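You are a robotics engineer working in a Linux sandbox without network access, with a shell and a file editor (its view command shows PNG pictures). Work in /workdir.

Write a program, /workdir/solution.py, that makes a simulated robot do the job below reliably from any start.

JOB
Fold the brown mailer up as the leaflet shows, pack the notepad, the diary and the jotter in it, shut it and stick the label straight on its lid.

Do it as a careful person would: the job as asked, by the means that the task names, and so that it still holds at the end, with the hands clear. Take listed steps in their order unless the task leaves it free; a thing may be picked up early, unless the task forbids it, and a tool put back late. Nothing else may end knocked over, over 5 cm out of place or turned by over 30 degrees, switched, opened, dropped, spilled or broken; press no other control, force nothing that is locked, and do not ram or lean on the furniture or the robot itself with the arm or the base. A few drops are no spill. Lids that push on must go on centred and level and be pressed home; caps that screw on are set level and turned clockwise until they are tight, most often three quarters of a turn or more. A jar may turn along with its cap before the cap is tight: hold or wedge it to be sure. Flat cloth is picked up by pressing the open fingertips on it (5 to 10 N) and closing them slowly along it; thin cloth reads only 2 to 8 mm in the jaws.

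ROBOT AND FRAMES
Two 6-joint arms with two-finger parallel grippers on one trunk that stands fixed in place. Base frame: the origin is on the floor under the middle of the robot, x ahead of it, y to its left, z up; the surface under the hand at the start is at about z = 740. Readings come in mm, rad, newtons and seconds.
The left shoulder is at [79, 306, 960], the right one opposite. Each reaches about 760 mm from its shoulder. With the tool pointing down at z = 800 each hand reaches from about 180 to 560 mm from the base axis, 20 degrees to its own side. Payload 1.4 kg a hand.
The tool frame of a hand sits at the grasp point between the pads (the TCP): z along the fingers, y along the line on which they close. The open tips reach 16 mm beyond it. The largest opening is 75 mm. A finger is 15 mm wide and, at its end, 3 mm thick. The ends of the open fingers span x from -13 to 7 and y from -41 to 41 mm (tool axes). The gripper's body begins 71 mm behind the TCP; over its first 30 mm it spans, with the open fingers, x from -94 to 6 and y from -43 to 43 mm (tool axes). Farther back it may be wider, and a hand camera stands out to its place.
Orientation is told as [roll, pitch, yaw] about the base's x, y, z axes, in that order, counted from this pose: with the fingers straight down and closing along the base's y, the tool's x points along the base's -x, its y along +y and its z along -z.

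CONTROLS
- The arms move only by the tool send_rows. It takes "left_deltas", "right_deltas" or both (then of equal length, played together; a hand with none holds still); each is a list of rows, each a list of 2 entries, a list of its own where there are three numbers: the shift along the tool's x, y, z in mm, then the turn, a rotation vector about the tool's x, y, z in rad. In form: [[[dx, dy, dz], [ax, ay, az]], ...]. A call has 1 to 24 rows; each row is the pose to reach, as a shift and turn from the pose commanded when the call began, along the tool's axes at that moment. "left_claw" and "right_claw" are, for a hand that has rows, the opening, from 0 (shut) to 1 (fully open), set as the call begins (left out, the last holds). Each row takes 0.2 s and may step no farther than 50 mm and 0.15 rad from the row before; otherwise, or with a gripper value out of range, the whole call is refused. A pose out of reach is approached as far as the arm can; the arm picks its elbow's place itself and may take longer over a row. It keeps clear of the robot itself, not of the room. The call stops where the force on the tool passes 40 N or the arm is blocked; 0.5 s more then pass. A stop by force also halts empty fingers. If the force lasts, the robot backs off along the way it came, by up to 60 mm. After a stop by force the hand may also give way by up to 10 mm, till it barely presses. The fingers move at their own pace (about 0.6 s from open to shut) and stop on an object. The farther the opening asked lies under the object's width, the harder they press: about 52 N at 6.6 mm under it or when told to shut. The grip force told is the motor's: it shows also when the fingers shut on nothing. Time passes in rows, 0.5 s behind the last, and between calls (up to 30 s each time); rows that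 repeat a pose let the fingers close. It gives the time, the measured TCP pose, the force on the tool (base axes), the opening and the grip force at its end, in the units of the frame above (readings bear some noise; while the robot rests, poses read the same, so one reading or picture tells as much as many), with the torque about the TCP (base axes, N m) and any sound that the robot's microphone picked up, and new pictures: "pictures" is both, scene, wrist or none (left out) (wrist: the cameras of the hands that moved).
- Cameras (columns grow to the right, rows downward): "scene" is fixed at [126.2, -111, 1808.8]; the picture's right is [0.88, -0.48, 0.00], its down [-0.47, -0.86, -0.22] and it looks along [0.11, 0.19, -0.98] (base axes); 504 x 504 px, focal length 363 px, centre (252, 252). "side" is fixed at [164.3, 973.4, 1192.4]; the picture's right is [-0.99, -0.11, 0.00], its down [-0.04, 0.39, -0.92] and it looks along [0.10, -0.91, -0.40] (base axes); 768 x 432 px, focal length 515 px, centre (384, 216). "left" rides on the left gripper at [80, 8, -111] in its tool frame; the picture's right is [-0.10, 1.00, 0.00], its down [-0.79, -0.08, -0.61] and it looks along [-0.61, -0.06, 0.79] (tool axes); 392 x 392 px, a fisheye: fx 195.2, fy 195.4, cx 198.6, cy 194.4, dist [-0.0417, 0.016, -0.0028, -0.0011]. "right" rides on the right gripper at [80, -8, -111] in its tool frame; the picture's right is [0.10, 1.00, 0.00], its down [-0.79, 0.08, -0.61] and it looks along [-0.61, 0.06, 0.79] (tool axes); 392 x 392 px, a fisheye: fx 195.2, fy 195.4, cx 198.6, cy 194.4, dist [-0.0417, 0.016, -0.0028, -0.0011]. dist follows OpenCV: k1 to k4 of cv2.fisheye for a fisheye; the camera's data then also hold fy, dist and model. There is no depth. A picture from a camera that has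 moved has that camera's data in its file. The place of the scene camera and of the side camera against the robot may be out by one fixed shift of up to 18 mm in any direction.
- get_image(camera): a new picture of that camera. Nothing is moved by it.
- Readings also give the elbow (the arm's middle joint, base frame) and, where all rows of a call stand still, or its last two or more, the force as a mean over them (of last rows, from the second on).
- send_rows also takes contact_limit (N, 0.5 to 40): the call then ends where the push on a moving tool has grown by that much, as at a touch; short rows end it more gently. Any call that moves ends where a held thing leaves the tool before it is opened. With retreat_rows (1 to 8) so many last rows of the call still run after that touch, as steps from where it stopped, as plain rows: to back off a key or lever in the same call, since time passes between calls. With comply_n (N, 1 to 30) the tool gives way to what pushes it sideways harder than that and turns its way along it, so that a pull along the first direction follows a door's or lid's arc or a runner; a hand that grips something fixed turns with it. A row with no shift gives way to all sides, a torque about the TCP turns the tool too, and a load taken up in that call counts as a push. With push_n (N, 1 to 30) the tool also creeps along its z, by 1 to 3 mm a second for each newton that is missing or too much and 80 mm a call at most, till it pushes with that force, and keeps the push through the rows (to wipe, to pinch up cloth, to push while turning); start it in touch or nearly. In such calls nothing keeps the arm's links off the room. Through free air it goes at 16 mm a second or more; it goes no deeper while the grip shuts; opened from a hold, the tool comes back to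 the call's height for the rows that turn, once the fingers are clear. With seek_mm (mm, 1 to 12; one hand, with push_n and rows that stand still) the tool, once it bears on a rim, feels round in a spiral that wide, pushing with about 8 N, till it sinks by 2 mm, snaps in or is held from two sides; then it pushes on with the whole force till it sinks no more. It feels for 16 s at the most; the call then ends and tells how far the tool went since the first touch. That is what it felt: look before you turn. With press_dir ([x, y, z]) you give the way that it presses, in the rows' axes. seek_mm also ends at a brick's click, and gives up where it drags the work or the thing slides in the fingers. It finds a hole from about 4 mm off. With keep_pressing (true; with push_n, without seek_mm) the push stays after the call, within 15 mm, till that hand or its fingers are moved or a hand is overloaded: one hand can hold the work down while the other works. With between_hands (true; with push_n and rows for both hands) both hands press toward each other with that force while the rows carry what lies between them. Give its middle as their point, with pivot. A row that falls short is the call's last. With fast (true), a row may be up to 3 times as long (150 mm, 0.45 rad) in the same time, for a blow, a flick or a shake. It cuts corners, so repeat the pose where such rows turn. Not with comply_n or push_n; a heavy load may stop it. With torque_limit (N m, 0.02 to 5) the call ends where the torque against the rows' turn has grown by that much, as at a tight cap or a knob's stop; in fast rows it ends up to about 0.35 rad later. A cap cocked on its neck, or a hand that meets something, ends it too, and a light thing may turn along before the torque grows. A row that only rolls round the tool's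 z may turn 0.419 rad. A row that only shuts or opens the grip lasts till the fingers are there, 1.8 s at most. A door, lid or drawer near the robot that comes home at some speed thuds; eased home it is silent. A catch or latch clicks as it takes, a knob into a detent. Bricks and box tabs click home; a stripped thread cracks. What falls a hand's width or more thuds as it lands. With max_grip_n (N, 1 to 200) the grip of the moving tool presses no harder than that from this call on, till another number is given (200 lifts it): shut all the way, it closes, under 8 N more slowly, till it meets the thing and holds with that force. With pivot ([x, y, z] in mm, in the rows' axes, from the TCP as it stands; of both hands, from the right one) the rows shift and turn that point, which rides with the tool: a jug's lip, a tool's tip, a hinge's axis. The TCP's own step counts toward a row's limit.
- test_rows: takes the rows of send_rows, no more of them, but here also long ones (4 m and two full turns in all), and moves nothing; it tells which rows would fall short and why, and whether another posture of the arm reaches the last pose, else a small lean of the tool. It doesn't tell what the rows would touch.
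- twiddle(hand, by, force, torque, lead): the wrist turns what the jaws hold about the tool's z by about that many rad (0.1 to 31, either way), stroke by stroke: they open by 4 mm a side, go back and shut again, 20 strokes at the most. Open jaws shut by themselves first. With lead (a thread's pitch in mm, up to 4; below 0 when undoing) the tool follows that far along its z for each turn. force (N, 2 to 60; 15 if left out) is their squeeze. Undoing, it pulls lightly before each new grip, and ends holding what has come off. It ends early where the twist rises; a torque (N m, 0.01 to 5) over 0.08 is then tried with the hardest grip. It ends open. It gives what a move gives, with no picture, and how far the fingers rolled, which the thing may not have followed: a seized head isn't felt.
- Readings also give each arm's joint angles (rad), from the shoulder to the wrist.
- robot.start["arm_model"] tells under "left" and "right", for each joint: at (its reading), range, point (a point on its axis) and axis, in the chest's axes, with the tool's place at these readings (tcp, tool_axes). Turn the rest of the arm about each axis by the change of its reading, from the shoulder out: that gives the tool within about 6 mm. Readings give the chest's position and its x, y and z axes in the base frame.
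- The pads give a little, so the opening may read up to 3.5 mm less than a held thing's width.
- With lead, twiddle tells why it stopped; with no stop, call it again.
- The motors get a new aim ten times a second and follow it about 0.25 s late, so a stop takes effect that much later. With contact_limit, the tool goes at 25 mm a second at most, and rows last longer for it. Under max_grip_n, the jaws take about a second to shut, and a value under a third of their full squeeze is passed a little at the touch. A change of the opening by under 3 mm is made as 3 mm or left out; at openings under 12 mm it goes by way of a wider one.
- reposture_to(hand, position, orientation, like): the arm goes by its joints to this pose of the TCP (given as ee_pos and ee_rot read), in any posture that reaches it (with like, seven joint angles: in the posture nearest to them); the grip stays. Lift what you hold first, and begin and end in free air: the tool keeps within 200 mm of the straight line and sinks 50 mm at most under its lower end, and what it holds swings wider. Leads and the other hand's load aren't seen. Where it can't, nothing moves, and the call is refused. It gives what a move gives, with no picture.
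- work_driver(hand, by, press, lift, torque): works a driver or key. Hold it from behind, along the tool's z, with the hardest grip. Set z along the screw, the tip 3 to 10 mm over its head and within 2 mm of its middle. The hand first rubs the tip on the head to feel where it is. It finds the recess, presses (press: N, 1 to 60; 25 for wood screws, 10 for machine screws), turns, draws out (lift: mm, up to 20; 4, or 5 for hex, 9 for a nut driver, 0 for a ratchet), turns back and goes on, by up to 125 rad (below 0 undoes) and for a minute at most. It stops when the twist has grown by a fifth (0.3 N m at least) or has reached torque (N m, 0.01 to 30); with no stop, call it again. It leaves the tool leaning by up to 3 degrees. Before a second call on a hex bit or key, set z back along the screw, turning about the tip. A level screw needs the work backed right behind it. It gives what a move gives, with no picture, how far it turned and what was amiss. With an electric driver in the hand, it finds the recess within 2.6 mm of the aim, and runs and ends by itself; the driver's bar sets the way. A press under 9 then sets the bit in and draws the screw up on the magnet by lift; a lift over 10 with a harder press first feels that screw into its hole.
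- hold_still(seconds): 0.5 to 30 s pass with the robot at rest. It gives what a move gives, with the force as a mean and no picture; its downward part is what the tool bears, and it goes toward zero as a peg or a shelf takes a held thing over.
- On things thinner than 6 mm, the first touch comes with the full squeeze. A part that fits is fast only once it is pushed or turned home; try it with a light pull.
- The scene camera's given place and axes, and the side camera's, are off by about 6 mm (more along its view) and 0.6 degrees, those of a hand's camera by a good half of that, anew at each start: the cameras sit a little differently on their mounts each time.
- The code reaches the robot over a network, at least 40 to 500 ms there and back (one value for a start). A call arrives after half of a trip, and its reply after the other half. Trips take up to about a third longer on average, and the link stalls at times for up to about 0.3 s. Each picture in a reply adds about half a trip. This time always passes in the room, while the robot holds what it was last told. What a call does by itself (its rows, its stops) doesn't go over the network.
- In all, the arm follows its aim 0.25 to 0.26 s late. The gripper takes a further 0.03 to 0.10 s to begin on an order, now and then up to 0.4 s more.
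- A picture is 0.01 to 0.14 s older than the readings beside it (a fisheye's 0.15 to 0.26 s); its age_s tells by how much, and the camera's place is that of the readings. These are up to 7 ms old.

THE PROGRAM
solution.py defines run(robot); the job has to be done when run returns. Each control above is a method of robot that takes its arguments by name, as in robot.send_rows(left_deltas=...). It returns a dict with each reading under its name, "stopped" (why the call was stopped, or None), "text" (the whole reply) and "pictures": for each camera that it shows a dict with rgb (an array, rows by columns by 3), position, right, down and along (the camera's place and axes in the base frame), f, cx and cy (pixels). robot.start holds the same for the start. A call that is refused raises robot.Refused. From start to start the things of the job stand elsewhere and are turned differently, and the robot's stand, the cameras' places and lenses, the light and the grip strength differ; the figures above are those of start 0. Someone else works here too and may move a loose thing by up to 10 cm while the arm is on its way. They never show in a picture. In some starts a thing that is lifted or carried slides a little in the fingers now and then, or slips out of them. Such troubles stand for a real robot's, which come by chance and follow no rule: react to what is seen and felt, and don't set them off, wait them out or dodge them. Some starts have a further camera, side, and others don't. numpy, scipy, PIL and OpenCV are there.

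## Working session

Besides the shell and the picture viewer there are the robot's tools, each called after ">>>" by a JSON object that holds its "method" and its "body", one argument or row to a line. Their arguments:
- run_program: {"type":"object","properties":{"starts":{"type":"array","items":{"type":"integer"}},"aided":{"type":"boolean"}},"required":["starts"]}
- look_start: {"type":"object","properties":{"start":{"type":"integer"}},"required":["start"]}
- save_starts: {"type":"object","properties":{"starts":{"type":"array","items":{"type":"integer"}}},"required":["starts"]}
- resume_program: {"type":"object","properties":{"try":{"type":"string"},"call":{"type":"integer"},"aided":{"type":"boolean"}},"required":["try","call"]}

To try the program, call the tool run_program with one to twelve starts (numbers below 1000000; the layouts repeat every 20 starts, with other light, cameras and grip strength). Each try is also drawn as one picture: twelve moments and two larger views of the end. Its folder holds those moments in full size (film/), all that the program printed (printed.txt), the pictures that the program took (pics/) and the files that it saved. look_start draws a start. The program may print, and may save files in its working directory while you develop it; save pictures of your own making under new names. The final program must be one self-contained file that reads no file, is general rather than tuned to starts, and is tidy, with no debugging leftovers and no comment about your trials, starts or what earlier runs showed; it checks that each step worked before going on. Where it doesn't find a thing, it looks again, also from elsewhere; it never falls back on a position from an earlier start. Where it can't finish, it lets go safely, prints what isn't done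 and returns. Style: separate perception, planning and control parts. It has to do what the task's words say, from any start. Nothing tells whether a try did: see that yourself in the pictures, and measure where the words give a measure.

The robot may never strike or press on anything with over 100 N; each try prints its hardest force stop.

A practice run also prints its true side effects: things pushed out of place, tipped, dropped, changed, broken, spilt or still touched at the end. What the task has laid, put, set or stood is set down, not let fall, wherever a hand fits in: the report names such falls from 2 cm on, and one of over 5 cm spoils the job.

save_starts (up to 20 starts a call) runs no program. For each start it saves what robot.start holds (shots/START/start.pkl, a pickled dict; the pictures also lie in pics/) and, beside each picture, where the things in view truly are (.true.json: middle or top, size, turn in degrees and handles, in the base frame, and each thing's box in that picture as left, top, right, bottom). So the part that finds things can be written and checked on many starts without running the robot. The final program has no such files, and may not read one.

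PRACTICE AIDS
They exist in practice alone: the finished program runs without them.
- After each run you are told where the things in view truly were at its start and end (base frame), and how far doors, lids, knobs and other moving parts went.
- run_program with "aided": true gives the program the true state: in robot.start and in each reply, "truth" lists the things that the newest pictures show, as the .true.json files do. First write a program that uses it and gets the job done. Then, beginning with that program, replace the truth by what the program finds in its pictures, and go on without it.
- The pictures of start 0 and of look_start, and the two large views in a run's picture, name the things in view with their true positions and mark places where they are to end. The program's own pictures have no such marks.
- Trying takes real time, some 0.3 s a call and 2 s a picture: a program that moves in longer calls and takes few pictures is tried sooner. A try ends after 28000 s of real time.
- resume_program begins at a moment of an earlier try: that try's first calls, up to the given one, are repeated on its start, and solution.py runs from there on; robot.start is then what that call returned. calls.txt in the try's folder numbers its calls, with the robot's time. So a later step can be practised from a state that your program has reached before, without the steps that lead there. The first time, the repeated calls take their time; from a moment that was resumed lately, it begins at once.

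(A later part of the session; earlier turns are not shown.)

```bash
cd /workdir && cat src/h_folder.py
```

```text
SPLAYED_EAR = -41.0     # the angle to which the table bends the front ears back when their wall is overfolded


class BoxFolder(Worker):
    """Folds the flat blank up into an open box.

    A crease keeps only about half of the angle that it is bent by, so the panels are overfolded, and one hand
    holds the box while the other works.
    """

    def place_blank(self, tolerances=((10, 4), (10, 4), (12, 5), (16, 7), (20, 10))):
        """Drag the blank until it stands where its walls are raised, closely if that can be had."""
        stations = Stations(self.scene)
        for tolerance in tolerances:
            if self.stands_at(stations.raising, *tolerance):
                return
            self.drag(stations.route(self.box), (np.clip(350 - self.box.p[0], 0, 40), 145, CARD))
        raise Failed("the blank does not slide into place")

    def keep_in_place(self):
        self.place_blank([(30, 12)] * 3)

    def raise_back_wall(self):
        def attempt():
            self.fold("left wing", 9, LEFT, lambda: self.pry_wing(LEFT), {"left wing": 12}, tries=5)
            self.swing_lid_up(LEFT)

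        self.fold("back", 32, LEFT, attempt, {"back": 45, "left wing": 14, "lid": 0})

    def raise_front_wall(self):
        def attempt():
            if not self.folds["tilt"]:
                self.keep_in_place()
            self.tip_back(LEFT)
            self.folds["tilt"] = likely = self.folds["back"] - 2
            self.scene.locate()
            self.folds["tilt"] = (self.folds["tilt"] + likely) / 2
            self.catch_front_wall(RIGHT)
            self.bend_front_wall(RIGHT, Stations(self.scene).folding)

        def raised():
            return self.folds["front"] > 40 and self.folds["tilt"] < 15

        if not raised():
            self.repeat("the front wall does not stay up", RIGHT, attempt, raised, {"front": 52, "tilt": 0})
        self.folds.update({f"{hand} front ear": SPLAYED_EAR for hand in HANDS})
        self.fold("front", 74, LEFT, lambda: self.overfold_front_wall(LEFT), {"front": 85}, tries=2)

    def fold_ears(self):
        def attempt():
            if hand == LEFT:
                self.hold_down(RIGHT)
            else:
                self.hold_front_wall(LEFT)
            self.fold_ear(hand, wall)

        for hand in HANDS:
            for wall in ("front", "back"):
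                self.fold(f"{hand} {wall} ear", 60, hand, attempt, {f"{hand} {wall} ear": 88, wall: self.folds[wall]})

    def fold_right_wall(self):
        station, watched = Stations(self.scene).folding, ("back", "left wing")
        if "right outer" not in self.scene.locked:
            if not self.stands_at(station, 30, 14):
                self.hold_front_wall(LEFT)
                self.carry(LEFT, station)
                self.scene.locate()
            self.fold("right outer", 25, RIGHT, lambda: self.raise_side(RIGHT), {"right outer": 40, "back": self.folds["back"]})
            self.hold_floor(RIGHT)
            if self.pinches(LEFT):
                self.let_go(LEFT)
            self.travel(LEFT, self.aim(LEFT, (-30, 180, 170), (-45, 10, 40)))
            self.scene.locate({name: self.folds[name] for name in watched})
            self.repeat("the lid is not caught", LEFT, lambda: self.take_lid(LEFT), lambda: self.folds["back"] > 78
                        and self.pinches(LEFT), {"back": 88, "lid": 2, "left wing": 3})
            self.steady_lid(LEFT)
            self.lift_off([RIGHT], 120)
            self.beside_flap(RIGHT)
            self.steady_lid(LEFT)
            self.lock_side(RIGHT, 5)
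            self.release_lid(LEFT)
        self.scene.locate({"back": 85, "left wing": 0})

    def fold_left_wall(self):
        stations = Stations(self.scene)
        self.hold_side_wall(RIGHT)
        if "left outer" not in self.scene.locked:
            if self.folds["left outer"] < 25:
                self.under_flap(LEFT, stations.rolling)
            else:
                self.press([RIGHT], 20)
                self.beside_flap(LEFT)
            self.lock_side(LEFT, 0)
            self.let_go(LEFT, 30, 80)
            self.scene.locate({"back": 90})
        self.carry(RIGHT, stations.packing)
        walls = {f"{hand} {crease}": angle for hand in HANDS for crease, angle in LOCKED_SIDE.items()}
        watched = [name for name in walls if name.endswith(("outer", "inner"))]
        self.scene.locate({name: walls[name] for name in watched})
        if min(self.folds[name] for name in watched) < 80:
            raise Failed("a side wall has sprung open")
        self.scene.lock({"front": 90.0, "back": 90.0, **walls})

    # ---- Back wall -----------------------------------------------------------

    def pry_wing(self, hand):
        """Lift the lid's wing off the table by the friction of one fingertip pushed against its edge."""
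        rig, holder, turn = self.rig, OTHER[hand], (0, 5, 15)
        radius, preload, out, up = 48.5, 9.0, vec(0, 1, 0), vec(0, 0, 1)
        self.keep_in_place()
        held = (0, 10, 20) + vec(0, 1, 1) * np.interp(self.box.p[1], (40, 130), (0, 12))
        rig.move({holder: self.aim(holder, (165, 50, 50), held),
                  hand: self.aim(hand, (180, 160, 50), turn, point=OUTER_PAD)}, claws={hand: FULL_OPENING, holder: 0}, rest=1)
        self.hold(holder, (165, 50, CARD), held, 22)
        self.scene.locate()
        self.touch({hand: self.aim(hand, (180, 152, 0), turn, point=OUTER_PAD)})
        start = self.here(hand)
        start[1] = 144
        rig.move(self.braced(hand, [self.aim(hand, start, turn, -push * out - 3.5 * up, OUTER_PAD) for push in (5, 5, preload)]),
                 speed=10, rest=1)
        crease, aims = self.here(hand) - radius * out, []
        for rise in np.r_[0, 0, np.cumsum(np.minimum(np.linspace(0.8, 5, 40), 3.0))][:25]:
            _, radial, tangent = rx(min(np.degrees(rise / radius), 55)).T
            aims.append(self.aim(hand, crease + radius * radial, turn,
                                 -preload * radial + 2 * min(rise / 6, 1) * tangent, OUTER_PAD))
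        rig.move(self.braced(hand, aims))
        away = self.aim(hand, crease + (radius + 18) * radial, turn, point=OUTER_PAD)
        rig.move(self.braced(hand, [aims[-1].relaxed(), away]), speed=100)
        self.lift_off([holder], 60)

    def on_lid(self, hand, angle, radius, v, turn, moment=0.0, gap=1.5, point=TIP, roll=False):
        """A fingertip on the lid's outer face while the back wall stands at this angle; the hand may roll with it."""
        radial, _, tangent = ry(-angle).T
        aim = self.aim(hand, vec(59, v, CARD / 2) + radius * radial - gap * tangent, turn, moment / radius * tangent, point)
        aim.R = aim.R @ rz(roll * SIDE[hand] * min(angle, 90))
        return aim

    def swing_lid_up(self, hand):
        """Slip a finger under the raised wing and on under the lid, and swing lid and back wall up together."""
        rig, holder, flat, held = self.rig, OTHER[hand], (0, 0, 60), (-90, 22, 25)
        self.keep_in_place()
        spot = max(-42, 295 - self.box.p[0]), 0
        rig.move({hand: self.aim(hand, (185, 165, 40), flat, point=OUTER_PAD), holder: self.aim(holder, (*spot, 50), held)},
                 claws={hand: FULL_OPENING, holder: 0})
        self.hold(holder, (*spot, CARD), held, 22)
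        rig.move({hand: [self.aim(hand, place, flat, point=OUTER_PAD) for place in ((185, 160, 6), (185, 135, 5))]}, speed=50)
        rig.move(self.braced(hand, [self.aim(hand, (185, v, 5), flat, force, OUTER_PAD) for v, force in (
            (115, (0, -2, 1)), (98, (0, -2.5, 1.5)), (82, (0, -2.5, 1.5)))]), speed=30, rest=1)
        rig.move(self.braced(hand, [
            self.on_lid(hand, angle, radius, v, flat, moment, point=OUTER_PAD, roll=True) for angle, radius, moment, v in (
                (8, 125, 250, 82), (15, 123, 400, 82), (30, 120, 420, 82), (45, 118, 420, 82), (60, 116, 420, 82),
                (75, 116, 420, 82), (90, 116, 400, 82), (107, 116, 380, 82), (90, 120, 200, 82), (70, 124, 50, 82),
                (50, 128, 0, 82), (42, 128, 0, 175))]), speed=100, rest=1)
        self.lift_off([holder], 60)

    # ---- Front wall ----------------------------------------------------------

    def wall(self, name, angle, tilt=0.0):
        """The frame in which the front or back wall, at this crease angle, stands upright."""
        return panel_poses({name: angle}, tipped(self.box, tilt))[name] @ panel_poses({name: 90})[name].inv()

    def tip_back(self, hand):
        """Press the raised lid down, so that the floor and the front wall rise off the table."""
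        turn = (-90, 25, 35)
        self.rig.move({hand: [self.aim(hand, (60, 200, 160), (-45, 10, 45)), self.aim(hand, (0, 170, 175), turn),
                              self.aim(hand, (10, 60, 175), turn)],
                       OTHER[hand]: self.aim(OTHER[hand], (-50, 260, 170), (-90, 20, 15))})
        self.rig.move({hand: [self.on_lid(hand, angle, 175, 60, turn, gap=-4) for angle in (85, 68, 50, 35, 22)]},
                      speed=120, rest=1)

    def catch_front_wall(self, hand):
        frame, turn = self.wall("front", self.folds["front"], self.folds["tilt"]), (-90, -10, 20)
        self.rig.move({hand: self.aim(hand, (-59, 70, 85), turn, frame=frame)}, claws={hand: 52})
        self.rig.move({hand: self.aim(hand, (-59, 60, 34), turn, frame=frame)}, speed=80, rest=1)
        self.rig.grip(hand, 0, 8, max_grip_n=30)
        if not self.pinches(hand):
            raise Blocked("the front wall is not caught")

    def bend_front_wall(self, hand, goal):
        """Crease the pinched front wall by pressing the floor back onto the table, and take the blank to the goal."""
        rig, other, turn, tilt = self.rig, OTHER[hand], (-90, 0, 20), self.folds["tilt"]
        rig.move({other: [self.by(other, rig[other].aim, (0, 60, 40)), self.aim(other, (60, 250, 150), (-60, 10, 40))]})
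        rig.move({hand: [self.aim(hand, (-59, 60, 34), (-90, -10 * (1 - s), 20), (0, 0, -2 - 5 * s),
                                  frame=self.wall("front", 100 * s, tilt * (1 - s))) for s in (0.4, 0.7, 1.0)]}, speed=80, rest=1)
        self.scene.locate({"front": 99, "tilt": 0})
        grip = vec(-59, *self.here(hand)[1:])
        rig.move({hand: [self.aim(hand, grip + (0, 0, 2), turn, frame=self.box.toward(goal, s)) for s in (0, 0.5, 1)]
                  + [self.aim(hand, grip, turn, (0, 0, -3), frame=goal)]}, speed=80, rest=1)
        self.scene.box = goal
        self.scene.locate({"front": 90})
        rig.move({hand: self.aim(hand, grip, turn, (0, 0, -2), frame=self.wall("front", 60))})
        self.let_go(hand)

    def hold_down(self, hand):
        """Keep a fingertip pressed on the floor, clear of the front wall's swing."""
        turn = (-90, 0, 42)
        if not self.rig[hand].aim.force.any():
            self.travel(hand, self.aim(hand, (-10, 80, 100), turn), claws={hand: 0})
            self.rig.move({hand: self.aim(hand, (25, 55, 50), turn)})
            self.hold(hand, (25, 55, CARD), turn, 18)

    def overfold_front_wall(self, hand):
        """Press the front wall nearly flat, so that it springs back to upright; the other hand stays on the floor."""
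        rig = self.rig

        def on(angle, moment=0.0, gap=2.0, turn=(0, 0, 25)):
            backward, _, tangent = ry(angle).T
            radius = np.interp(angle, (110, 145), (40, 46))
            return self.aim(hand, vec(-59, 24, CARD / 2) - radius * backward - gap * tangent, turn,
                            moment / radius * (tangent + np.interp(angle, (115, 145), (0.3, 0.18)) * backward))

        under = (-85, 25, 25)
        self.hold_down(OTHER[hand])
        rig.move({hand: self.aim(hand, (-80, 130, 150), (-45, 10, 25))}, claws={hand: 0})
        for _ in range(3):
            rig.move({hand: [self.aim(hand, place, under) for place in ((-112, 44, 100), (-112, 24, 26))]})
            rig.move(self.braced(hand, [on(*step) for step in (
                (48, 0, 14, under), (62, 50, 6, under), (80, 180, 5, (-85, 20, 25)), (98, 260, 5, (-60, 10, 25)),
                (115, 320, 5, (-25, 0, 25)), (132, 420, 4))]), speed=80, rest=1)
            rig.move(self.braced(hand, [on(*step) for step in ((145, 750), (157, 1050), (164, 1300))]), speed=80, rest=2)
            slipped = self.here(hand)[0] < -32
            rig.move(self.braced(hand, [on(*step) for step in (
                (160, 600), (145, 400, 3), (125, 250, 5), (105, 80, 10), (90, 0, 25), (90, 0, 45))]), speed=80)
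            rig.move({hand: self.aim(hand, (-100, 90, 100), (20, 0, 15))})
            if not slipped:
                break
            self.scene.locate()

    def on_front_wall(self, hand, angle, force=NO_FORCE, rise=0.0, at=(36, 34)):
        return self.aim(hand, (-59, at[0], at[1] + rise), (-90, 0, 42), force, frame=self.wall("front", angle))

    def hold_front_wall(self, hand):
        """Keep the front wall pinched upright; the other hand steadies the floor until it is."""
        other = OTHER[hand]
        if not self.pinches(hand):
            self.hold_down(other)
            self.repeat("the front wall is not caught", hand, lambda: self.take_front_wall(hand),
                        lambda: self.pinches(hand), {"front": 90})
            self.lift_off([other], 90)
            self.rig.move({other: self.aim(other, (-40, 200, 130), (20, 5, 20))})
            self.scene.locate({"back": self.folds["back"]})

    def take_front_wall(self, hand):
        rig, angle = self.rig, self.folds["front"]
        rig.move({hand: [self.aim(hand, (-40, 130, 130), (-45, 10, 35)), self.on_front_wall(hand, angle, rise=50)]},
                 claws={hand: 30})
        rig.move({hand: self.on_front_wall(hand, angle)}, speed=80, rest=1)
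        rig.grip(hand, 0, 7, max_grip_n=45)
        rig.move({hand: [self.on_front_wall(hand, angle, (0, 0, -8)), self.on_front_wall(hand, 90, (0, 0, -8))]}, rest=1)

    # ---- Ears ----------------------------------------------------------------

    def on_ear(self, hand, wall, angle, push=0.0):
        """A fingertip on the outer face of the ear of the front or back wall."""
        s, t = (1 if wall == "back" else -1), np.radians(angle)
        radial, tangent = vec(-s * np.sin(t), np.cos(t), 0), vec(-s * np.cos(t), -np.sin(t), 0)
        lean = self.box.inv() @ self.wall(wall, self.folds[wall] - np.interp(angle, (90, 170), (0, 3.5 + 3.5 * s)))
        if wall == "back":
            turn = (0, np.interp(angle, (0, 95, 120), (10, 20, 22)), np.interp(angle, (20, 70, 160), (45, 38, 15)))
            gap = np.interp(angle, (0, 90, 150), (6, 2, 6))
        else:
            turn = (50, np.interp(angle, (-40, 0), (0, 5)), np.interp(angle, (-40, 95), (10, 25)))
            gap = 5
        return self.aim(hand, lean(vec(59 * s, 105, 32) + 39 * radial - gap * tangent), turn, push * lean.R @ tangent)

    def fold_ear(self, hand, wall):
        start = 0.0 if wall == "back" else SPLAYED_EAR
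        if wall == "back":
            lean = self.box.inv() @ self.wall(wall, self.folds[wall])
            behind = [np.maximum(lean(place), (0, 0, 5.5)) for place in ((80, 144, 76), (78, 144, 40))]
            behind = [self.aim(hand, place, (0, 12, 45)) for place in behind]
            approach = [self.by(hand, behind[0], shift) for shift in ((-10, 45, 110), (0, 36, 36))]
        else:
            behind = [self.on_ear(hand, wall, start - 22)]
            approach = [self.by(hand, behind[0], (0, 0, 70))]
        swing = [self.on_ear(hand, wall, angle, np.interp(angle - start, (0, 30, 100, 170), (0, 1.0, 1.6, 2.2)))
                 for angle in np.linspace(start, 176 if wall == "back" else 160, 9)]
        self.rig.move({hand: approach}, claws={hand: 0})
        self.rig.move({hand: behind + swing}, speed=100, rest=1)
        back = [self.on_ear(hand, wall, angle) for angle in (145, 125, 105, 85, 65)]
        self.rig.move({hand: back + [self.by(hand, back[-1], (0, 30, 70))]}, speed=100, rest=1)

    # ---- Side walls ----------------------------------------------------------

    def on_side(self, hand, angles, radius, u, turn, moment=0.0, drag=0.0, gap=4.5, point=TIP):
        """A fingertip on the inner wall's outer face, at the angles of the side's three creases."""
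        place = vec(u, 108.2, CARD / 2)
        for angle, length in zip(np.cumsum(angles), (58.1, 6.9, radius)):
            _, radial, tangent = rx(angle).T
            place = place + length * radial
        force = moment / (radius + (65 if angles[1] < 10 else 7)) * (tangent + drag * radial)
        return self.aim(hand, place - gap * tangent, turn, force, point)

    def raise_side(self, hand):
        """The other hand lifts the box by its front wall, so that a finger gets under the side flap and swings it up."""
        rig, holder, low = self.rig, OTHER[hand], (0, 8, 37)
        self.hold_front_wall(holder)
        at = self.here(holder)[1:]
        rig.move({holder: self.on_front_wall(holder, 90, at=at)})
        rig.move({hand: [self.aim(hand, (-30, 240, 130), low), self.aim(hand, (-30, 240, 48), low)],
                  holder: self.on_front_wall(holder, 90, (0, 0, 1), rise=75, at=at)}, speed=120, rest=1)
        rig.move({hand: self.aim(hand, (-30, 196, 46), low)}, speed=80)
        swing = [self.on_side(hand, (angle, 0, 0), 34, u, turn, moment) for angle, u, turn, moment in (
            (30, -28, low, 200), (45, -24, low, 220), (65, -20, (0, 14, 40), 260), (88, -15, (0, 20, 35), 330))]
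        rig.move({hand: swing[0], holder: self.on_front_wall(holder, 90, rise=-1, at=at)}, speed=80)
        rig.move({hand: swing[0], holder: self.on_front_wall(holder, 90, (0, 0, -18), at=at)}, rest=1)
        rig.move(self.braced(hand, swing), speed=100, rest=1)
        away = [self.aim(hand, (-22, 235, 85), low), self.aim(hand, (-22, 220, 170), low)]
        rig.move(self.braced(hand, [aim.relaxed() for aim in swing[:0:-1]] + away), rest=1)

    def hold_floor(self, hand):
        turn = (0, 28, 20)
        self.rig.move({hand: [self.aim(hand, (-15, 130, 140), turn), self.aim(hand, (-11, 50, 90), turn)]}, claws={hand: 0})
        self.hold(hand, (-11, 50, CARD), turn, 18)

    def astride_lid(self, hand, angle, radius, v, opening, force=NO_FORCE):
        """The fork about the lid's side edge, its rear finger at the lid's outer face."""
        aim = self.on_lid(hand, angle, radius, v, (0, 0, 60), point=fingertip(opening), roll=True)
        slant = np.interp(self.box.p[1], (30, 150), (0, 22)) * np.interp(angle, (30, 85), (1, 0))
        return Aim(aim.place, rz(slant) @ aim.R, self.box.R @ force, aim.point)

    def take_lid(self, hand):
        """Pinch the lid from the side and hold the back wall upright by it; its raised wing must fit in the fork."""
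        rig, start = self.rig, self.folds["back"] - 9
        wide = np.interp(self.folds[f"{hand} wing"], (16, 34), (56, FULL_OPENING))
        rig.move({hand: [self.aim(hand, (60, 200, 170), (-30, 0, 50)), self.astride_lid(hand, start, 122, 175, wide)]},
                 claws={hand: wide})
        rig.move({hand: self.astride_lid(hand, start, 120, 80, wide)}, speed=100)
        rig.move(self.braced(hand, [self.astride_lid(hand, angle, 108, 80, wide, push * ry(-angle)[:, 2])
                                    for angle, push in ((start + 12, 0.5), (75, 2), (90, 3))]), speed=100)
        rig.move({hand: [self.astride_lid(hand, 90, 108, 80, opening, (-3, 0, 0)) for opening in (wide / 2, 3)]},
                 claws={hand: 0}, rest=5, max_grip_n=50)
        if not self.pinches(hand) or self.here(hand)[1] > 95:
            raise Blocked("the lid is not caught")
        rig.move({hand: self.astride_lid(hand, 90, 108, 80, 3, (-5, 0, -22))}, rest=1)

    def steady_lid(self, hand):
        """Keep the back wall from leaning outward; that would lift its ear under the side wall's top."""
        lag = self.here(hand)[0] - 56
        if lag > 1.5:
            self.rig.move({hand: self.by(hand, self.rig[hand].aim, (-lag, 0, 0))}, speed=40, rest=1)

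    def release_lid(self, hand):
        """Let the lid go, and on the way out bend its raised wing back out of the side flap's way."""
        rig = self.rig
        rig.move({hand: rig[hand].aim.relaxed()}, rest=1)
        rig.grip(hand, 40)
        aim = rig[hand].aim
        rig.move({hand: [self.by(hand, aim, shift) for shift in ((0, 48, 10), (42, 48, 10), (42, 80, 10))]
                  + [self.aim(hand, (60, 190, 150), (-45, 10, 45))]}, speed=100, rest=1)

    def beside_flap(self, hand):
        """Bring the fingertips to the outer side of the raised flap, and see on the way how it stands."""
        turn = (0, 10, 42)
        self.rig.move({hand: [self.aim(hand, place, turn) for place in ((-25, 200, 150), (-15, 228, 95))]}, claws={hand: 0})
        self.scene.locate({f"{hand} outer": self.folds[f"{hand} outer"]})
        self.rig.move({hand: self.aim(hand, (-12, 218, np.interp(self.curl(hand), (20, 90), (64, 120))), turn)})

    def curl(self, hand):
        """By how much the inner wall is already rolled against the outer one."""
        return self.folds[f"{hand} top"] + self.folds[f"{hand} inner"]

    def lock_side(self, hand, pull):
        """Swing the side flap up, roll its inner wall over the ears and click its tabs into the floor."""
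        rig, finger, start = self.rig, fingertip(-60), self.folds[f"{hand} outer"]
        lean = np.interp(self.box.p[0], (372, 390), (22, 30))
        upright = (0, lean, 0)

        def on(angles, radius, turn, *push, point=finger):
            outer, top, inner = angles
            curl = np.clip(self.curl(hand), top + inner, 110)
            top = min(curl - inner, 90)
            return self.on_side(hand, (max(outer, start), top, curl - top), radius, -12, turn, *push, point=point)

        rig.move(self.braced(hand, [on((0, 0, 0), 42, (0, 10, 42), 60, point=TIP),
                                    on((62, 0, 0), 30, (0, 20, 42), 180, point=TIP)], 0.6, pull), speed=80)
        rig.move(self.braced(hand, [on((88, 3, 3), 22, (0, 28, 35), 300, 0, 4.5)], 0.6, pull), claws={hand: 60}, rest=1)
        tucking = [self.aim(hand, (-8, 75, 32), upright, (0, 2, -3), finger), self.aim(hand, (-8, 76, 25), upright, (0, 2, -2), finger)]
        rig.move(self.braced(hand, [
            on((90, 25, 12), 22, (0, lean, 25), 220, 0.3, 4), on((90, 50, 14), 22, (0, lean, 15), 240, 0.3, 3),
            on((90, 75, 16), 20, (0, lean, 5), 250, 0.4, 2), on((90, 90, 20), 18, upright, 260, 0.4, 1.5), *tucking], 0.6, pull),
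            speed=50, rest=1)
        rolled, clicks = {f"{hand} {crease}": angle for crease, angle in LOCKED_SIDE.items()}, rig.clicks
        self.folds.update(rolled)
        for attempt in range(4):
            if attempt:
                self.press_top(hand, upright, clicks + 2)
                rig.move({hand: self.aim(hand, (-8, 75, 80), upright, point=finger)}, claws={hand: 60}, rest=2)
                rig.move({hand: tucking}, speed=80)
            if self.pull_down(hand, upright, clicks + 2) and rig.clicks >= clicks + (1 if attempt else 2):
                return self.scene.lock(rolled)
        raise Failed(f"the {hand} wall does not click into the floor")

    def pull_down(self, hand, upright, clicks):
        """Squeeze the rolled wall flat and pull it down in an ever lighter grip; tells whether it is in the fingers."""
        rig = self.rig
        rig.move({hand: self.aim(hand, (-8, 105, 22), upright)}, claws={hand: 0}, rest=5, max_grip_n=200)
        if not self.pinches(hand, 3):
            return False
        if rig.clicks < clicks:
            rig.move({hand: self.aim(hand, self.here(hand), upright, (0, 0, -25))})
        for squeeze in (14, 10, 8, 6):
            if rig.clicks < clicks:
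                rig.grip(hand, 0, 4, max_grip_n=squeeze)
        rig.move({hand: rig[hand].aim.shifted(0, (0, 0, -10))}, rest=1)
        return True

    def press_top(self, hand, upright, clicks):
        """Push the rolled wall's tabs into their slots from above."""
        rig, turn = self.rig, (-60, 15, 0)
        rig.move({hand: rig[hand].aim.relaxed()}, rest=1)
        rig.move({hand: self.aim(hand, (-8, 103, 22), upright)}, claws={hand: 30}, rest=2)
        rig.move({hand: self.aim(hand, (-22, 103, 78), upright)})
        rig.move({hand: self.aim(hand, (-8, 104, 75), turn)}, claws={hand: 0}, rest=1)
        self.touch({hand: self.aim(hand, (-8, 104, 61), turn)})
        for newtons in (12, 17, 22):
            if rig.clicks < clicks:
                self.press([hand], newtons)
                rig.grip(hand, 0, 2)
        self.lift_off([hand], 20)

    def under_flap(self, hand, goal):
        """The other hand tilts the box by its finished wall, so that a finger gets under the flat flap."""
        rig, holder, low, turn = self.rig, OTHER[hand], (0, 10, 45), (0, 25, 0)
        grip = self.here(holder)

        def held(roll, force=NO_FORCE):
            frame = self.box @ about(vec(0, -110 * SIDE[hand], 0), rx(SIDE[hand] * roll))
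            return self.aim(holder, grip, turn, force, frame=frame)

        rig.move({holder: held(0)})
        self.scene.box = goal
        rig.move({holder: [held(0, (0, 0, -2)), held(15, (0, 0, -4))],
                  hand: [self.aim(hand, (-12, 250, 150), low), self.aim(hand, (-12, 245, 50), low)]}, claws={hand: 0}, rest=1)
        rig.move({hand: self.aim(hand, (-12, 198, 46), low)}, speed=80)
        rig.move({hand: self.on_side(hand, (30, 0, 0), 34, -12, low, 200), holder: held(0, (0, 0, -20))}, speed=60, rest=1)
        self.folds[f"{hand} outer"] = 30.0
```

```bash
cd /workdir && cat src/f_control.py src/g_worker.py src/l_run.py
```

```text
# =============================================================================
# Control
# =============================================================================

class Failed(Exception):
    """A step did not work."""


class Blocked(Failed):
    """A move was stopped or fell short."""


class Arm:
    """One arm's state: what was read last, what is aimed at and what was commanded for it."""

    LEEWAY = 0.35       # rad by which the hand may be turned otherwise than aimed, at the edge of its reach
    LEAD = 108.0        # mm by which the command may lie beyond the hand; with more, the arm counts as blocked

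    def __init__(self, start, hand):
        self.hand = hand
        self.model = ArmModel(start, hand)
        self.q = self.model.at.copy()
        self.read(start)
        self.restart(self.reading)

    def read(self, reply):
        h = self.hand
        R = Rotation.from_euler("xyz", reply[f"{h}_ee_rot"]).as_matrix() @ TOOL_DOWN
        self.reading = Pose(reply[f"{h}_ee_pos"], R)
        self.q = self.model.solve(self.reading, np.array(reply[f"{h}_joint angles"])[JOINTS])
        self.width = reply[f"{h}_width"]
        self.force = np.array(reply[f"{h}_ft_force"], float)

    def restart(self, command=None):
        """Take the arm's present place as its aim; after a stop, its command is known only roughly."""
        self.command, self.adrift = command or self.reading, command is None
        self.aim_q, self.slack = self.q.copy(), np.zeros(6)
        self.aim = Aim(self.tip(), self.pose.R)

    def has_let_up(self):
        """Whether it does not exert the force that it aims at; a stop of one arm may halt the other too."""
        return -self.force @ self.aim.force <= 0.4 * self.aim.force @ self.aim.force

    def advance(self, rows, short):
        """Note that these rows have been run, the last one but for so many mm if it fell short."""
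        before = rows[-2][3] if len(rows) > 1 else self.command
        self.aim, self.aim_q, self.slack, self.command = rows[-1]
        if short is not None:
            self.command = self.command.toward(before, min(1.0, short / (self.command.gap(before)[0] + 1e-6)))
            self.adrift = True

    @property
    def pose(self):
        return self.model.true(self.q)

    def tip(self, point=TIP):
        return self.pose(point)

    def route(self, aim):
        """Aims on the straight line to this one, the hand turning the way that its joints allow."""
        goal, start = self.model.reach(aim, self.LEEWAY), self.aim.pose(aim.point)
        if goal is None:
            raise Blocked(f"the {self.hand} hand cannot reach {aim.place.round()}")
        return [Aim(start + share * (aim.place - start), self.model.true(self.aim_q + share * (goal - self.aim_q)).R,
                    point=aim.point) for share in (0.25, 0.5, 0.75)] + [aim]

    def commands(self, aims):
        """For each aim: the joints it needs, the lead against their friction, and the pose to command."""
        q, slack, out = self.aim_q, self.slack, []
        for aim in aims:
            new = self.model.follow(aim, q, self.LEEWAY)
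            if new is None:
                raise Blocked(f"the {self.hand} hand cannot reach {aim.place.round()}")
            slack = np.clip(slack + (new - q) / np.radians(0.2), -1, 1)
            q = new
            give = self.model.give(q, aim)
            lead = self.model.told(q).gap(self.model.told(q + give))[0]
            joints = q + FRICTION * slack + give * min(1.0, self.LEAD * (0.85 if self.adrift else 1) / (lead + 1e-6))
            out.append((aim, q, slack, self.model.told(np.clip(joints, self.model.low, self.model.high))))
        return out

    def deltas(self, rows):
        """Rows as the robot takes them: from the pose commanded now."""
        steps = [self.command.inv() @ row[3] for row in rows]
        return [[step.p.tolist(), rotvec(step.R).tolist()] for step in steps]


class Rig:
    """Both arms, moved by true poses and forces."""

    ROW_TIME, ROW_SHIFT, ROW_TURN, ROWS = 0.2, 48.0, 0.145, 24
    NEAR_MISS = 4.5     # mm by which a row may fall short

    def __init__(self, robot):
        self.robot = robot
        self.arms = {hand: Arm(robot.start, hand) for hand in HANDS}
        self.gains = {name: white_balance(data["rgb"]) for name, data in robot.start["pictures"].items()}
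        self.clicks = 0

    def __getitem__(self, hand):
        return self.arms[hand]

    def picture(self, camera):
        return Picture(camera, self.robot.get_image(camera=camera)["pictures"][camera], self.gains[camera])

    def move(self, paths, speed=200.0, claws=None, rest=0, loose=False, **options):
        """Run the hands together through their lists of aims.

        Claws are openings in mm; loose tells that the work may come loose in the fingers without harm.
        """
        paths = {h: p if isinstance(p, list) else [p] for h, p in paths.items()}
        for h in paths:
            if self[h].adrift and not self[h].aim.force.any() and self[h].tip()[2] > TABLE_Z + 80:
                self.settle(h)
        rows = self._rows(paths, speed)
        plan = {h: self[h].commands(aims + aims[-1:] * rest) for h, aims in rows.items()}
        holders = [h for h, path in paths.items() if len(paths) > 1 and self[h].aim.force.any()
                   and all(np.allclose(aim.place, self[h].aim.place) for aim in path)]
        self._send(plan, claws or {}, options, [f"({h} hand)" for h in holders] + ["left the tool"] * loose)

    def grip(self, hand, opening, rows=3, **options):
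        arm = self[hand]
        self._send({hand: [(arm.aim, arm.aim_q, arm.slack, arm.command)] * rows}, {hand: opening}, options)

    def can_follow(self, hand, aims):
        """Whether the robot finds the way through these aims in reach and clear of its own body."""
        arm = self[hand]
        try:
            rows = arm.commands(self._rows({hand: arm.route(aims[0]) + aims[1:]}, 200.0)[hand])
        except Blocked:
            return False
        rows = [rows[i] for i in np.unique(np.linspace(0, len(rows) - 1, self.ROWS).round().astype(int))]
        return "every row is in reach" in self.robot.test_rows(**{f"{hand}_deltas": arm.deltas(rows)})["text"]

    def settle(self, hand):
        """In free air: command a hand to where it is, so that its command is known exactly again."""
        arm = self[hand]
        there = arm.reading
        turn = Rotation.from_matrix(there.R @ TOOL_DOWN).as_euler("xyz")
        with suppress(self.robot.Refused):
            reply = self.robot.reposture_to(hand=hand, position=there.p.tolist(), orientation=turn.tolist(),
                                            like=np.insert(arm.q, 2, 0.0).tolist())
            arm.read(reply)
            arm.restart(None if reply["stopped"] else there)

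    def _rows(self, paths, speed):
        rows = {h: [] for h in paths}
        now = {h: self[h].aim for h in paths}
        for leg in range(max(map(len, paths.values()))):
            goals = {h: path[min(leg, len(path) - 1)] for h, path in paths.items()}
            count = 1
            for h, goal in goals.items():
                shift, turn = Pose(now[h].pose(goal.point), now[h].R).gap(Pose(goal.place, goal.R))
                count = max(count, shift / min(speed * self.ROW_TIME, 40.0), turn / 0.12,
                            np.linalg.norm(goal.force - now[h].force) / 3.0)
            count = int(np.ceil(count))
            for h, goal in goals.items():
                rows[h] += [now[h].toward(goal, (i + 1) / count) for i in range(count)]
            now = goals
        return rows

    def _split_long_rows(self, plan):
        last = {h: self[h].command for h in plan}
        out = {h: [] for h in plan}
        for row in zip(*plan.values()):
            row = dict(zip(plan, row))
            gaps = np.array([last[h].gap(row[h][3]) for h in plan])
            count = max(1, int(np.ceil((gaps / (self.ROW_SHIFT, self.ROW_TURN)).max())))
            for h in plan:
                out[h] += [row[h][:3] + (last[h].toward(row[h][3], (i + 1) / count),) for i in range(count)]
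                last[h] = row[h][3]
        return out

    def _send(self, plan, claws, options, harmless=(), resumes=4):
        """Send the rows; go on with the rest of them after a near miss, or a stop told in one of the harmless words."""
        plan = self._split_long_rows(plan)
        for first in range(0, len(next(iter(plan.values()))), self.ROWS):
            call = dict(options)
            for h, rows in plan.items():
                call[f"{h}_deltas"] = self[h].deltas(rows[first:first + self.ROWS])
                if h in claws:
                    call[f"{h}_claw"] = float(np.clip(claws[h] / FULL_OPENING, 0, 1))
            reply = self.robot.send_rows(**call)
            self.clicks += reply["text"].count("click")
            for arm in self.arms.values():
                arm.read(reply)
            if reply["stopped"]:
                for h, arm in self.arms.items():
                    if h in plan or arm.has_let_up():
                        arm.restart()
                row = re.search(r"row (\d+)", reply["stopped"])
                if not (row and resumes and any(words in reply["stopped"] for words in harmless)):
                    raise Blocked(reply["stopped"])
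                rest = {h: self[h].commands([aim for aim, *_ in rows[first + int(row[1]) - 1:]]) for h, rows in plan.items()}
                return self._send(rest, claws, options, harmless, resumes - 1)
            short = re.search(r"(left|right) hand out of reach.*?row (\d+).*?short by ([\d.]+) mm", reply["text"])
            count = first + (int(short[2]) if short else self.ROWS)
            for h, rows in plan.items():
                self[h].advance(rows[first:count], float(short[3]) if short and h == short[1] else None)
            if short:
                if float(short[3]) > self.NEAR_MISS or not resumes:
                    raise Blocked(f"the {short[1]} hand falls short")
                return self._send({h: rows[count:] for h, rows in plan.items()}, claws, options, harmless, resumes - 1)


# =============================================================================
# The steps of the job
# =============================================================================

OUTER_PAD = fingertip(FULL_OPENING)


class Worker:
    """Moves that all steps share.

    Places are in the mailer's frame, told for the left hand and mirrored for the right.  A turn is the hand's
    yaw, then how far its fingers swing forward and inward.
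    """

    DRAG_PLAY = 8.0     # mm that the fingertips move against each other before the mailer turns with them

    def __init__(self, rig, scene):
        self.rig, self.scene = rig, scene

    @property
    def box(self):
        return self.scene.box

    @property
    def folds(self):
        return self.scene.folds

    def aim(self, hand, place, turn=(0, 0, 0), force=NO_FORCE, point=TIP, frame=None):
        s, frame = SIDE[hand], frame or self.box
        mirror = vec(1, s, 1)
        return Aim(frame(mirror * place), frame.R @ hand_axes(s * turn[0], turn[1], -s * turn[2]),
                   self.box.R @ (mirror * force), mirror * point)

    def by(self, hand, aim, shift):
        return aim.shifted(self.box.R @ (vec(1, SIDE[hand], 1) * shift))

    def here(self, hand):
        arm = self.rig[hand]
        return self.box.inv()(arm.tip(arm.aim.point)) * (1, SIDE[hand], 1)

    def pinches(self, hand, layers=1):
        """Whether the fingers are shut on so many layers of card."""
        return CARD * (layers - 0.7) < self.rig[hand].width < CARD * (layers + 1)

    def touch(self, aims):
        """Set fingertips down gently where they are aimed."""
        self.rig.move({hand: aim.shifted((0, 0, 9)) for hand, aim in aims.items()}, speed=100)
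        self.rig.move({hand: aim.shifted((0, 0, -3)) for hand, aim in aims.items()}, speed=15, rest=1)

    def press(self, hands, newtons):
        arms = [self.rig[hand] for hand in hands]
        self.rig.move({a.hand: Aim(a.tip(a.aim.point), a.aim.R, (0, 0, -newtons), a.aim.point) for a in arms})

    def hold(self, hand, place, turn, newtons):
        self.touch({hand: self.aim(hand, place, turn)})
        self.press([hand], newtons)

    def lift_off(self, hands, rise):
        aims = {hand: self.rig[hand].aim.relaxed() for hand in hands}
        self.rig.move({hand: [aim, aim.shifted((0, 0, rise))] for hand, aim in aims.items()})

    def let_go(self, hand, opening=30, back=60):
        """Stop pressing, open the fingers and draw them back along themselves."""
        arm = self.rig[hand]
        self.rig.move({hand: arm.aim.relaxed()}, rest=1)
        self.rig.grip(hand, opening)
        self.rig.move({hand: arm.aim.shifted(-back * arm.aim.R[:, 2])})

    def braced(self, hand, aims, share=0.8, pull=0.0):
        """The working hand's aims, and those of the other hand, which holds the mailer against them."""
        holder = self.rig[OTHER[hand]].aim
        pushes = [-share * aim.force - pull * self.box.R[:, 0] for aim in aims]
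        return {hand: aims, OTHER[hand]: [holder.shifted(0, (*push[:2], holder.force[2])) for push in pushes]}

    def slide(self, paths):
        """Take what the fingertips press on through these places, then make up for the arms' give."""
        rig, aims = self.rig, {}
        for hand, places in paths.items():
            aim = rig[hand].aim
            aims[hand] = [Aim(b, aim.R, aim.force + 2 * (b - a) / (np.linalg.norm(b - a) + 0.5))
                          for a, b in zip([aim.place, *places], places)]
        rig.move(aims, speed=60, rest=1)
        for _ in range(2):
            short = {hand: (places[-1] - rig[hand].tip()) * (1, 1, 0) for hand, places in paths.items()}
            if max(map(np.linalg.norm, short.values())) > 3:
                rig.move({hand: rig[hand].aim.shifted(d) for hand, d in short.items()}, speed=40, rest=1)
        rig.move({hand: Aim(rig[hand].tip(), rig[hand].aim.R) for hand in paths})

    def drag(self, route, spot):
        """Slide the mailer through these poses, one fingertip of each hand pressing on this spot, and look again."""
        aims = {}
        for hand in HANDS:
            places = [pose(vec(1, SIDE[hand], 1) * spot) for pose in (self.box, *route)]
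            R = plan_press(self.rig[hand].model, hand, places)
            if R is None:
                raise Failed("the mailer is out of reach")
            aims[hand] = Aim(places[0], R)
        self.rig.move({hand: self.rig[hand].route(aim.shifted((0, 0, 70))) for hand, aim in aims.items()},
                      claws=dict.fromkeys(HANDS, 0))
        self.touch(aims)
        self.press(HANDS, 6)
        held = {hand: self.box.inv()(self.rig[hand].aim.place) for hand in HANDS}
        most = np.degrees(self.DRAG_PLAY / spot[1])
        beyond = route[-1] @ Pose(R=rz(np.clip(route[-1].yaw - self.box.yaw, -most, most)))
        self.slide({hand: [pose(held[hand]) for pose in sweep(self.box, *route[:-1], beyond)[1:]] for hand in HANDS})
        self.scene.box = route[-1]
        self.lift_off(HANDS, 70)
        self.scene.locate()

    def hold_side_wall(self, hand):
        rig, turn = self.rig, (0, 25, 0)
        if rig[hand].aim.force.any():
            rig.move({hand: rig[hand].aim.relaxed()}, rest=1)
            rig.grip(hand, 25)
        else:
            self.travel(hand, self.aim(hand, (-40, 105, 130), turn), claws={hand: 40})
            rig.move({hand: self.aim(hand, (-12, 105, 75), turn)})
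        rig.move({hand: self.aim(hand, (-5, 105, 30), turn)}, speed=100, rest=1)
        rig.grip(hand, 0, 4, max_grip_n=200)
        if not self.pinches(hand, 3):
            raise Failed(f"the {hand} wall is not caught")

    def carry(self, hand, goal):
        """Slide the box to the goal by the wall that this hand pinches, and leave it there."""
        arm = self.rig[hand]
        held = self.box.inv() @ Pose(arm.tip(), arm.aim.R)
        aims = [Aim(pose.p + (0, 0, 3), pose.R) for pose in (self.box.toward(goal, s) @ held for s in (0, 0.5, 1))]
        self.rig.move({hand: aims + [aims[-1].shifted((0, 0, -3), (0, 0, -3))]}, speed=80, rest=1)
        self.scene.box = goal
        self.let_go(hand, 30, 80)
        self.step_aside(hand)

    def keep_box_in_place(self):
        """Slide the open box back to where it is packed, if it has been moved from there."""
        goal = Stations(self.scene).packing
        if not self.stands_at(goal, 30, 12):
            hand = LEFT if self.box.p[1] > goal.p[1] + 40 else RIGHT
            self.step_aside(OTHER[hand])
            self.hold_side_wall(hand)
            self.carry(hand, goal)
            self.scene.locate()

    def stands_at(self, goal, distance=10.0, angle=4.0):
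        shift, turn = self.box.gap(goal)
        return shift < distance and turn < np.radians(angle)

    def look_at(self, hand, point):
        """Pictures of a point from close above it."""
        arm = self.rig[hand]
        shoulder = arm.model.points[0]
        x, y = (point - shoulder)[:2]
        reach, heading = np.hypot(x, y), rz(np.degrees(np.arctan2(y, x)))
        place = (*(shoulder + np.clip(reach, 240, 530) * heading[:, 0])[:2], point[2] + 125)
        self.travel(hand, Aim(place, heading @ hand_axes(0, np.interp(reach, (340, 530), (0, 38)), 0)))
        return self.scene.look(hand, "scene")

    def travel(self, hand, aim, **options):
        self.rig.move({hand: self.rig[hand].route(aim)}, rest=1, **options)

    def step_aside(self, hand):
        self.travel(hand, Aim((320, 330 * SIDE[hand], TABLE_Z + 200), hand_axes()))

    def back_off(self, hand):
        """Free a hand from whatever it touches and lift it clear, by whichever way is open."""
        rig, arm = self.rig, self.rig[hand]
        with suppress(Blocked):
            rig.move({hand: Aim(arm.tip(), arm.pose.R)})
        with suppress(Blocked):
            if 1 < arm.width < 45:
                rig.grip(hand, arm.width + 25)
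        ways = [-arm.aim.R[:, 2], vec(0, 0, 1), vec(0, SIDE[hand], 1), vec(1, 0, 1), vec(0, SIDE[hand], 0)]
        for stride in range(4):
            if stride and arm.tip()[2] > TABLE_Z + 130:
                break
            for way in ways[bool(stride):]:
                with suppress(Blocked):
                    rig.move({hand: arm.aim.shifted(38 * unit(way))})
                    break

    def repeat(self, what, hand, act, done, expected=None, tries=3):
        """Do something with a hand and look at the mailer, until it has worked."""
        other = self.rig[OTHER[hand]]
        for _ in range(tries):
            holding = other.aim
            try:
                act()
            except Blocked:
                if holding.force.any():
                    self.rig.move({other.hand: Aim(other.tip(holding.point), holding.R, holding.force, holding.point)})
                self.back_off(hand)
                if not holding.force.any():
                    self.back_off(other.hand)
                self.scene.locate(expected, doubtful=True)
            else:
                self.scene.locate(expected)
            if done():
                return
        raise Failed(what)

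    def fold(self, crease, least, hand, act, expected, tries=3):
        """Repeat a move until a crease is seen to be folded by at least so much."""
        if self.folds[crease] < least:
            self.repeat(f"the {crease} crease does not stay folded", hand, act, lambda: self.folds[crease] >= least,
                        expected, tries)

    def start_over(self, creases):
        """Clear both hands and see where the mailer is and how these creases stand."""
        for hand in sorted(HANDS, key=lambda h: np.linalg.norm(self.rig[h].aim.force)):
            self.back_off(hand)
        if self.box:
            self.scene.locate({crease: self.folds[crease] for crease in creases if crease not in self.scene.locked})


class Surveyor(Worker):
    """Finds the things, and calibrates the arms and the cameras on the flat blank."""

    LOOKOUTS = ((320, 330), (450, 300), (330, 450), (420, 170))
    VIEWS = (((0, 150, 130), (0, 0, 0)), ((-20, 130, 110), (-70, 0, 35)), ((70, 130, 110), (-25, 25, 20)),
             ((10, 130, 100), (30, 0, 40)), ((-30, 170, 110), (-50, -10, 5)), ((30, 100, 100), (0, 10, 15)))
    CLOSE_VIEWS = (((20, 100, 40), (-45, 15, 25)), ((0, 90, 35), (0, 0, 10)))

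    def survey(self):
        scene = self.scene
        pictures = self.calibrate() or self.calibrate()
        if not pictures:
            raise Failed("the flat mailer is not found lying still")
        for count, more in enumerate(self.look_round()):
            pictures += more
            scene.books = {book: find_book(pictures, book) for book in BOOKS}
            scene.label = find_label(pictures)
            if count and scene.label and all(scene.books.values()):
                outlines = [laid(self.box, panel[3]) for panel in PANELS.values()]
                scene.table = FreeTable(pictures, outlines + [footprint(p, BOOK + 8) for p in scene.books.values()])
                return
        raise Failed("not found: " + ", ".join(n for n, p in {**scene.books, "label": scene.label}.items() if not p))

    def look_round(self):
        for x, y in self.LOOKOUTS:
            self.rig.move({hand: self.rig[hand].route(Aim((x, y * SIDE[hand], TABLE_Z + 200), hand_axes()))
                           for hand in HANDS}, rest=1, claws=dict.fromkeys(HANDS, 0))
            yield self.scene.look("scene", *HANDS)

    def calibrate(self):
        """Gives the hand cameras' pictures, or None if the blank is not seen or has been moved meanwhile."""
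        rig, scene, first = self.rig, self.scene, []
        for more in self.look_round():
            first += more
            scene.box = find_blank(first)
            if scene.box:
                break
        else:
            return None
        scene.calibration = calibration = Calibration({hand: rig[hand].model for hand in HANDS}, scene.box)
        calibration.add(first[-3:-2])
        x, y = np.clip(scene.box.p[0], 330, 370), scene.box.p[1]
        pictures = []
        for views, frame in ((self.VIEWS, on_table(x, 0.6 * y, 0)), (self.CLOSE_VIEWS, on_table(x, y, 0))):
            for view in views:
                rig.move({hand: self.aim(hand, *view, frame=frame) for hand in HANDS}, rest=1)
                pictures += scene.look(*HANDS)
                calibration.add(pictures[-2:])
        calibration.add(first[-2:])
        self.lift_off(HANDS, 110)
        for picture in pictures:
            picture.pose = calibration.camera(picture)
        scene.box = calibration.mailer
        now, _, share = track(next(self.look_round()), [0.5, 1.5, 1.5], scene.box, scene.folds, (), 24)
        return pictures if share > 0.3 and self.stands_at(now, 5, 2) else None


# =============================================================================
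# The job
# =============================================================================

# What is to be done, by whom and how, and the creases that may have moved if it goes wrong.
STEPS = (("find the things", Surveyor, Surveyor.survey, ()),
         ("slide the books out of the way", Packer, Packer.make_room, ()),
         ("lay the blank straight", BoxFolder, BoxFolder.place_blank, ()),
         ("raise the back wall", BoxFolder, BoxFolder.raise_back_wall, ("back", "left wing")),
         ("raise the front wall", BoxFolder, BoxFolder.raise_front_wall, ("tilt", "front", "back")),
         ("fold the ears in", BoxFolder, BoxFolder.fold_ears, ("front", "back")),
         ("fold the right wall", BoxFolder, BoxFolder.fold_right_wall, ("back", "right outer", "right top", "right inner")),
         ("fold the left wall", BoxFolder, BoxFolder.fold_left_wall, ("back", "left outer", "left top", "left inner")),
         ("pack the books", Packer, Packer.pack, ()),
         ("fold the lid's flaps", LidCloser, LidCloser.fold_flaps, ("lid", "tuck", "left wing", "right wing")),
         ("shut the lid", LidCloser, LidCloser.shut, ("lid", "tuck", "left wing", "right wing")),
         ("stick the label on", Labeller, Labeller.stick, ()))


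def persist(worker, step, creases, tries=3):
    """Do a step; where it goes wrong, clear the hands, look again and take it up from how things then are."""
    for _ in range(tries - 1):
        try:
            return step(worker)
        except Failed as trouble:
            print(f"Trying again: {trouble}.")
            worker.start_over(creases)
    return step(worker)


def run(robot):
    rig = Rig(robot)
    scene = Scene(rig)
    for index, (_, worker, step, creases) in enumerate(STEPS):
        try:
            persist(worker(rig, scene), step, creases)
        except (Failed, robot.Refused) as trouble:
            print(f"Stopped: {trouble}.")
            print("Not done:", "; ".join(left[0] for left in STEPS[index:]) + ".")
            break
    else:
        print("The mailer is folded, packed, shut and labelled.")
    for hand in HANDS:
        with suppress(robot.Refused):
            Worker(rig, scene).back_off(hand)
```

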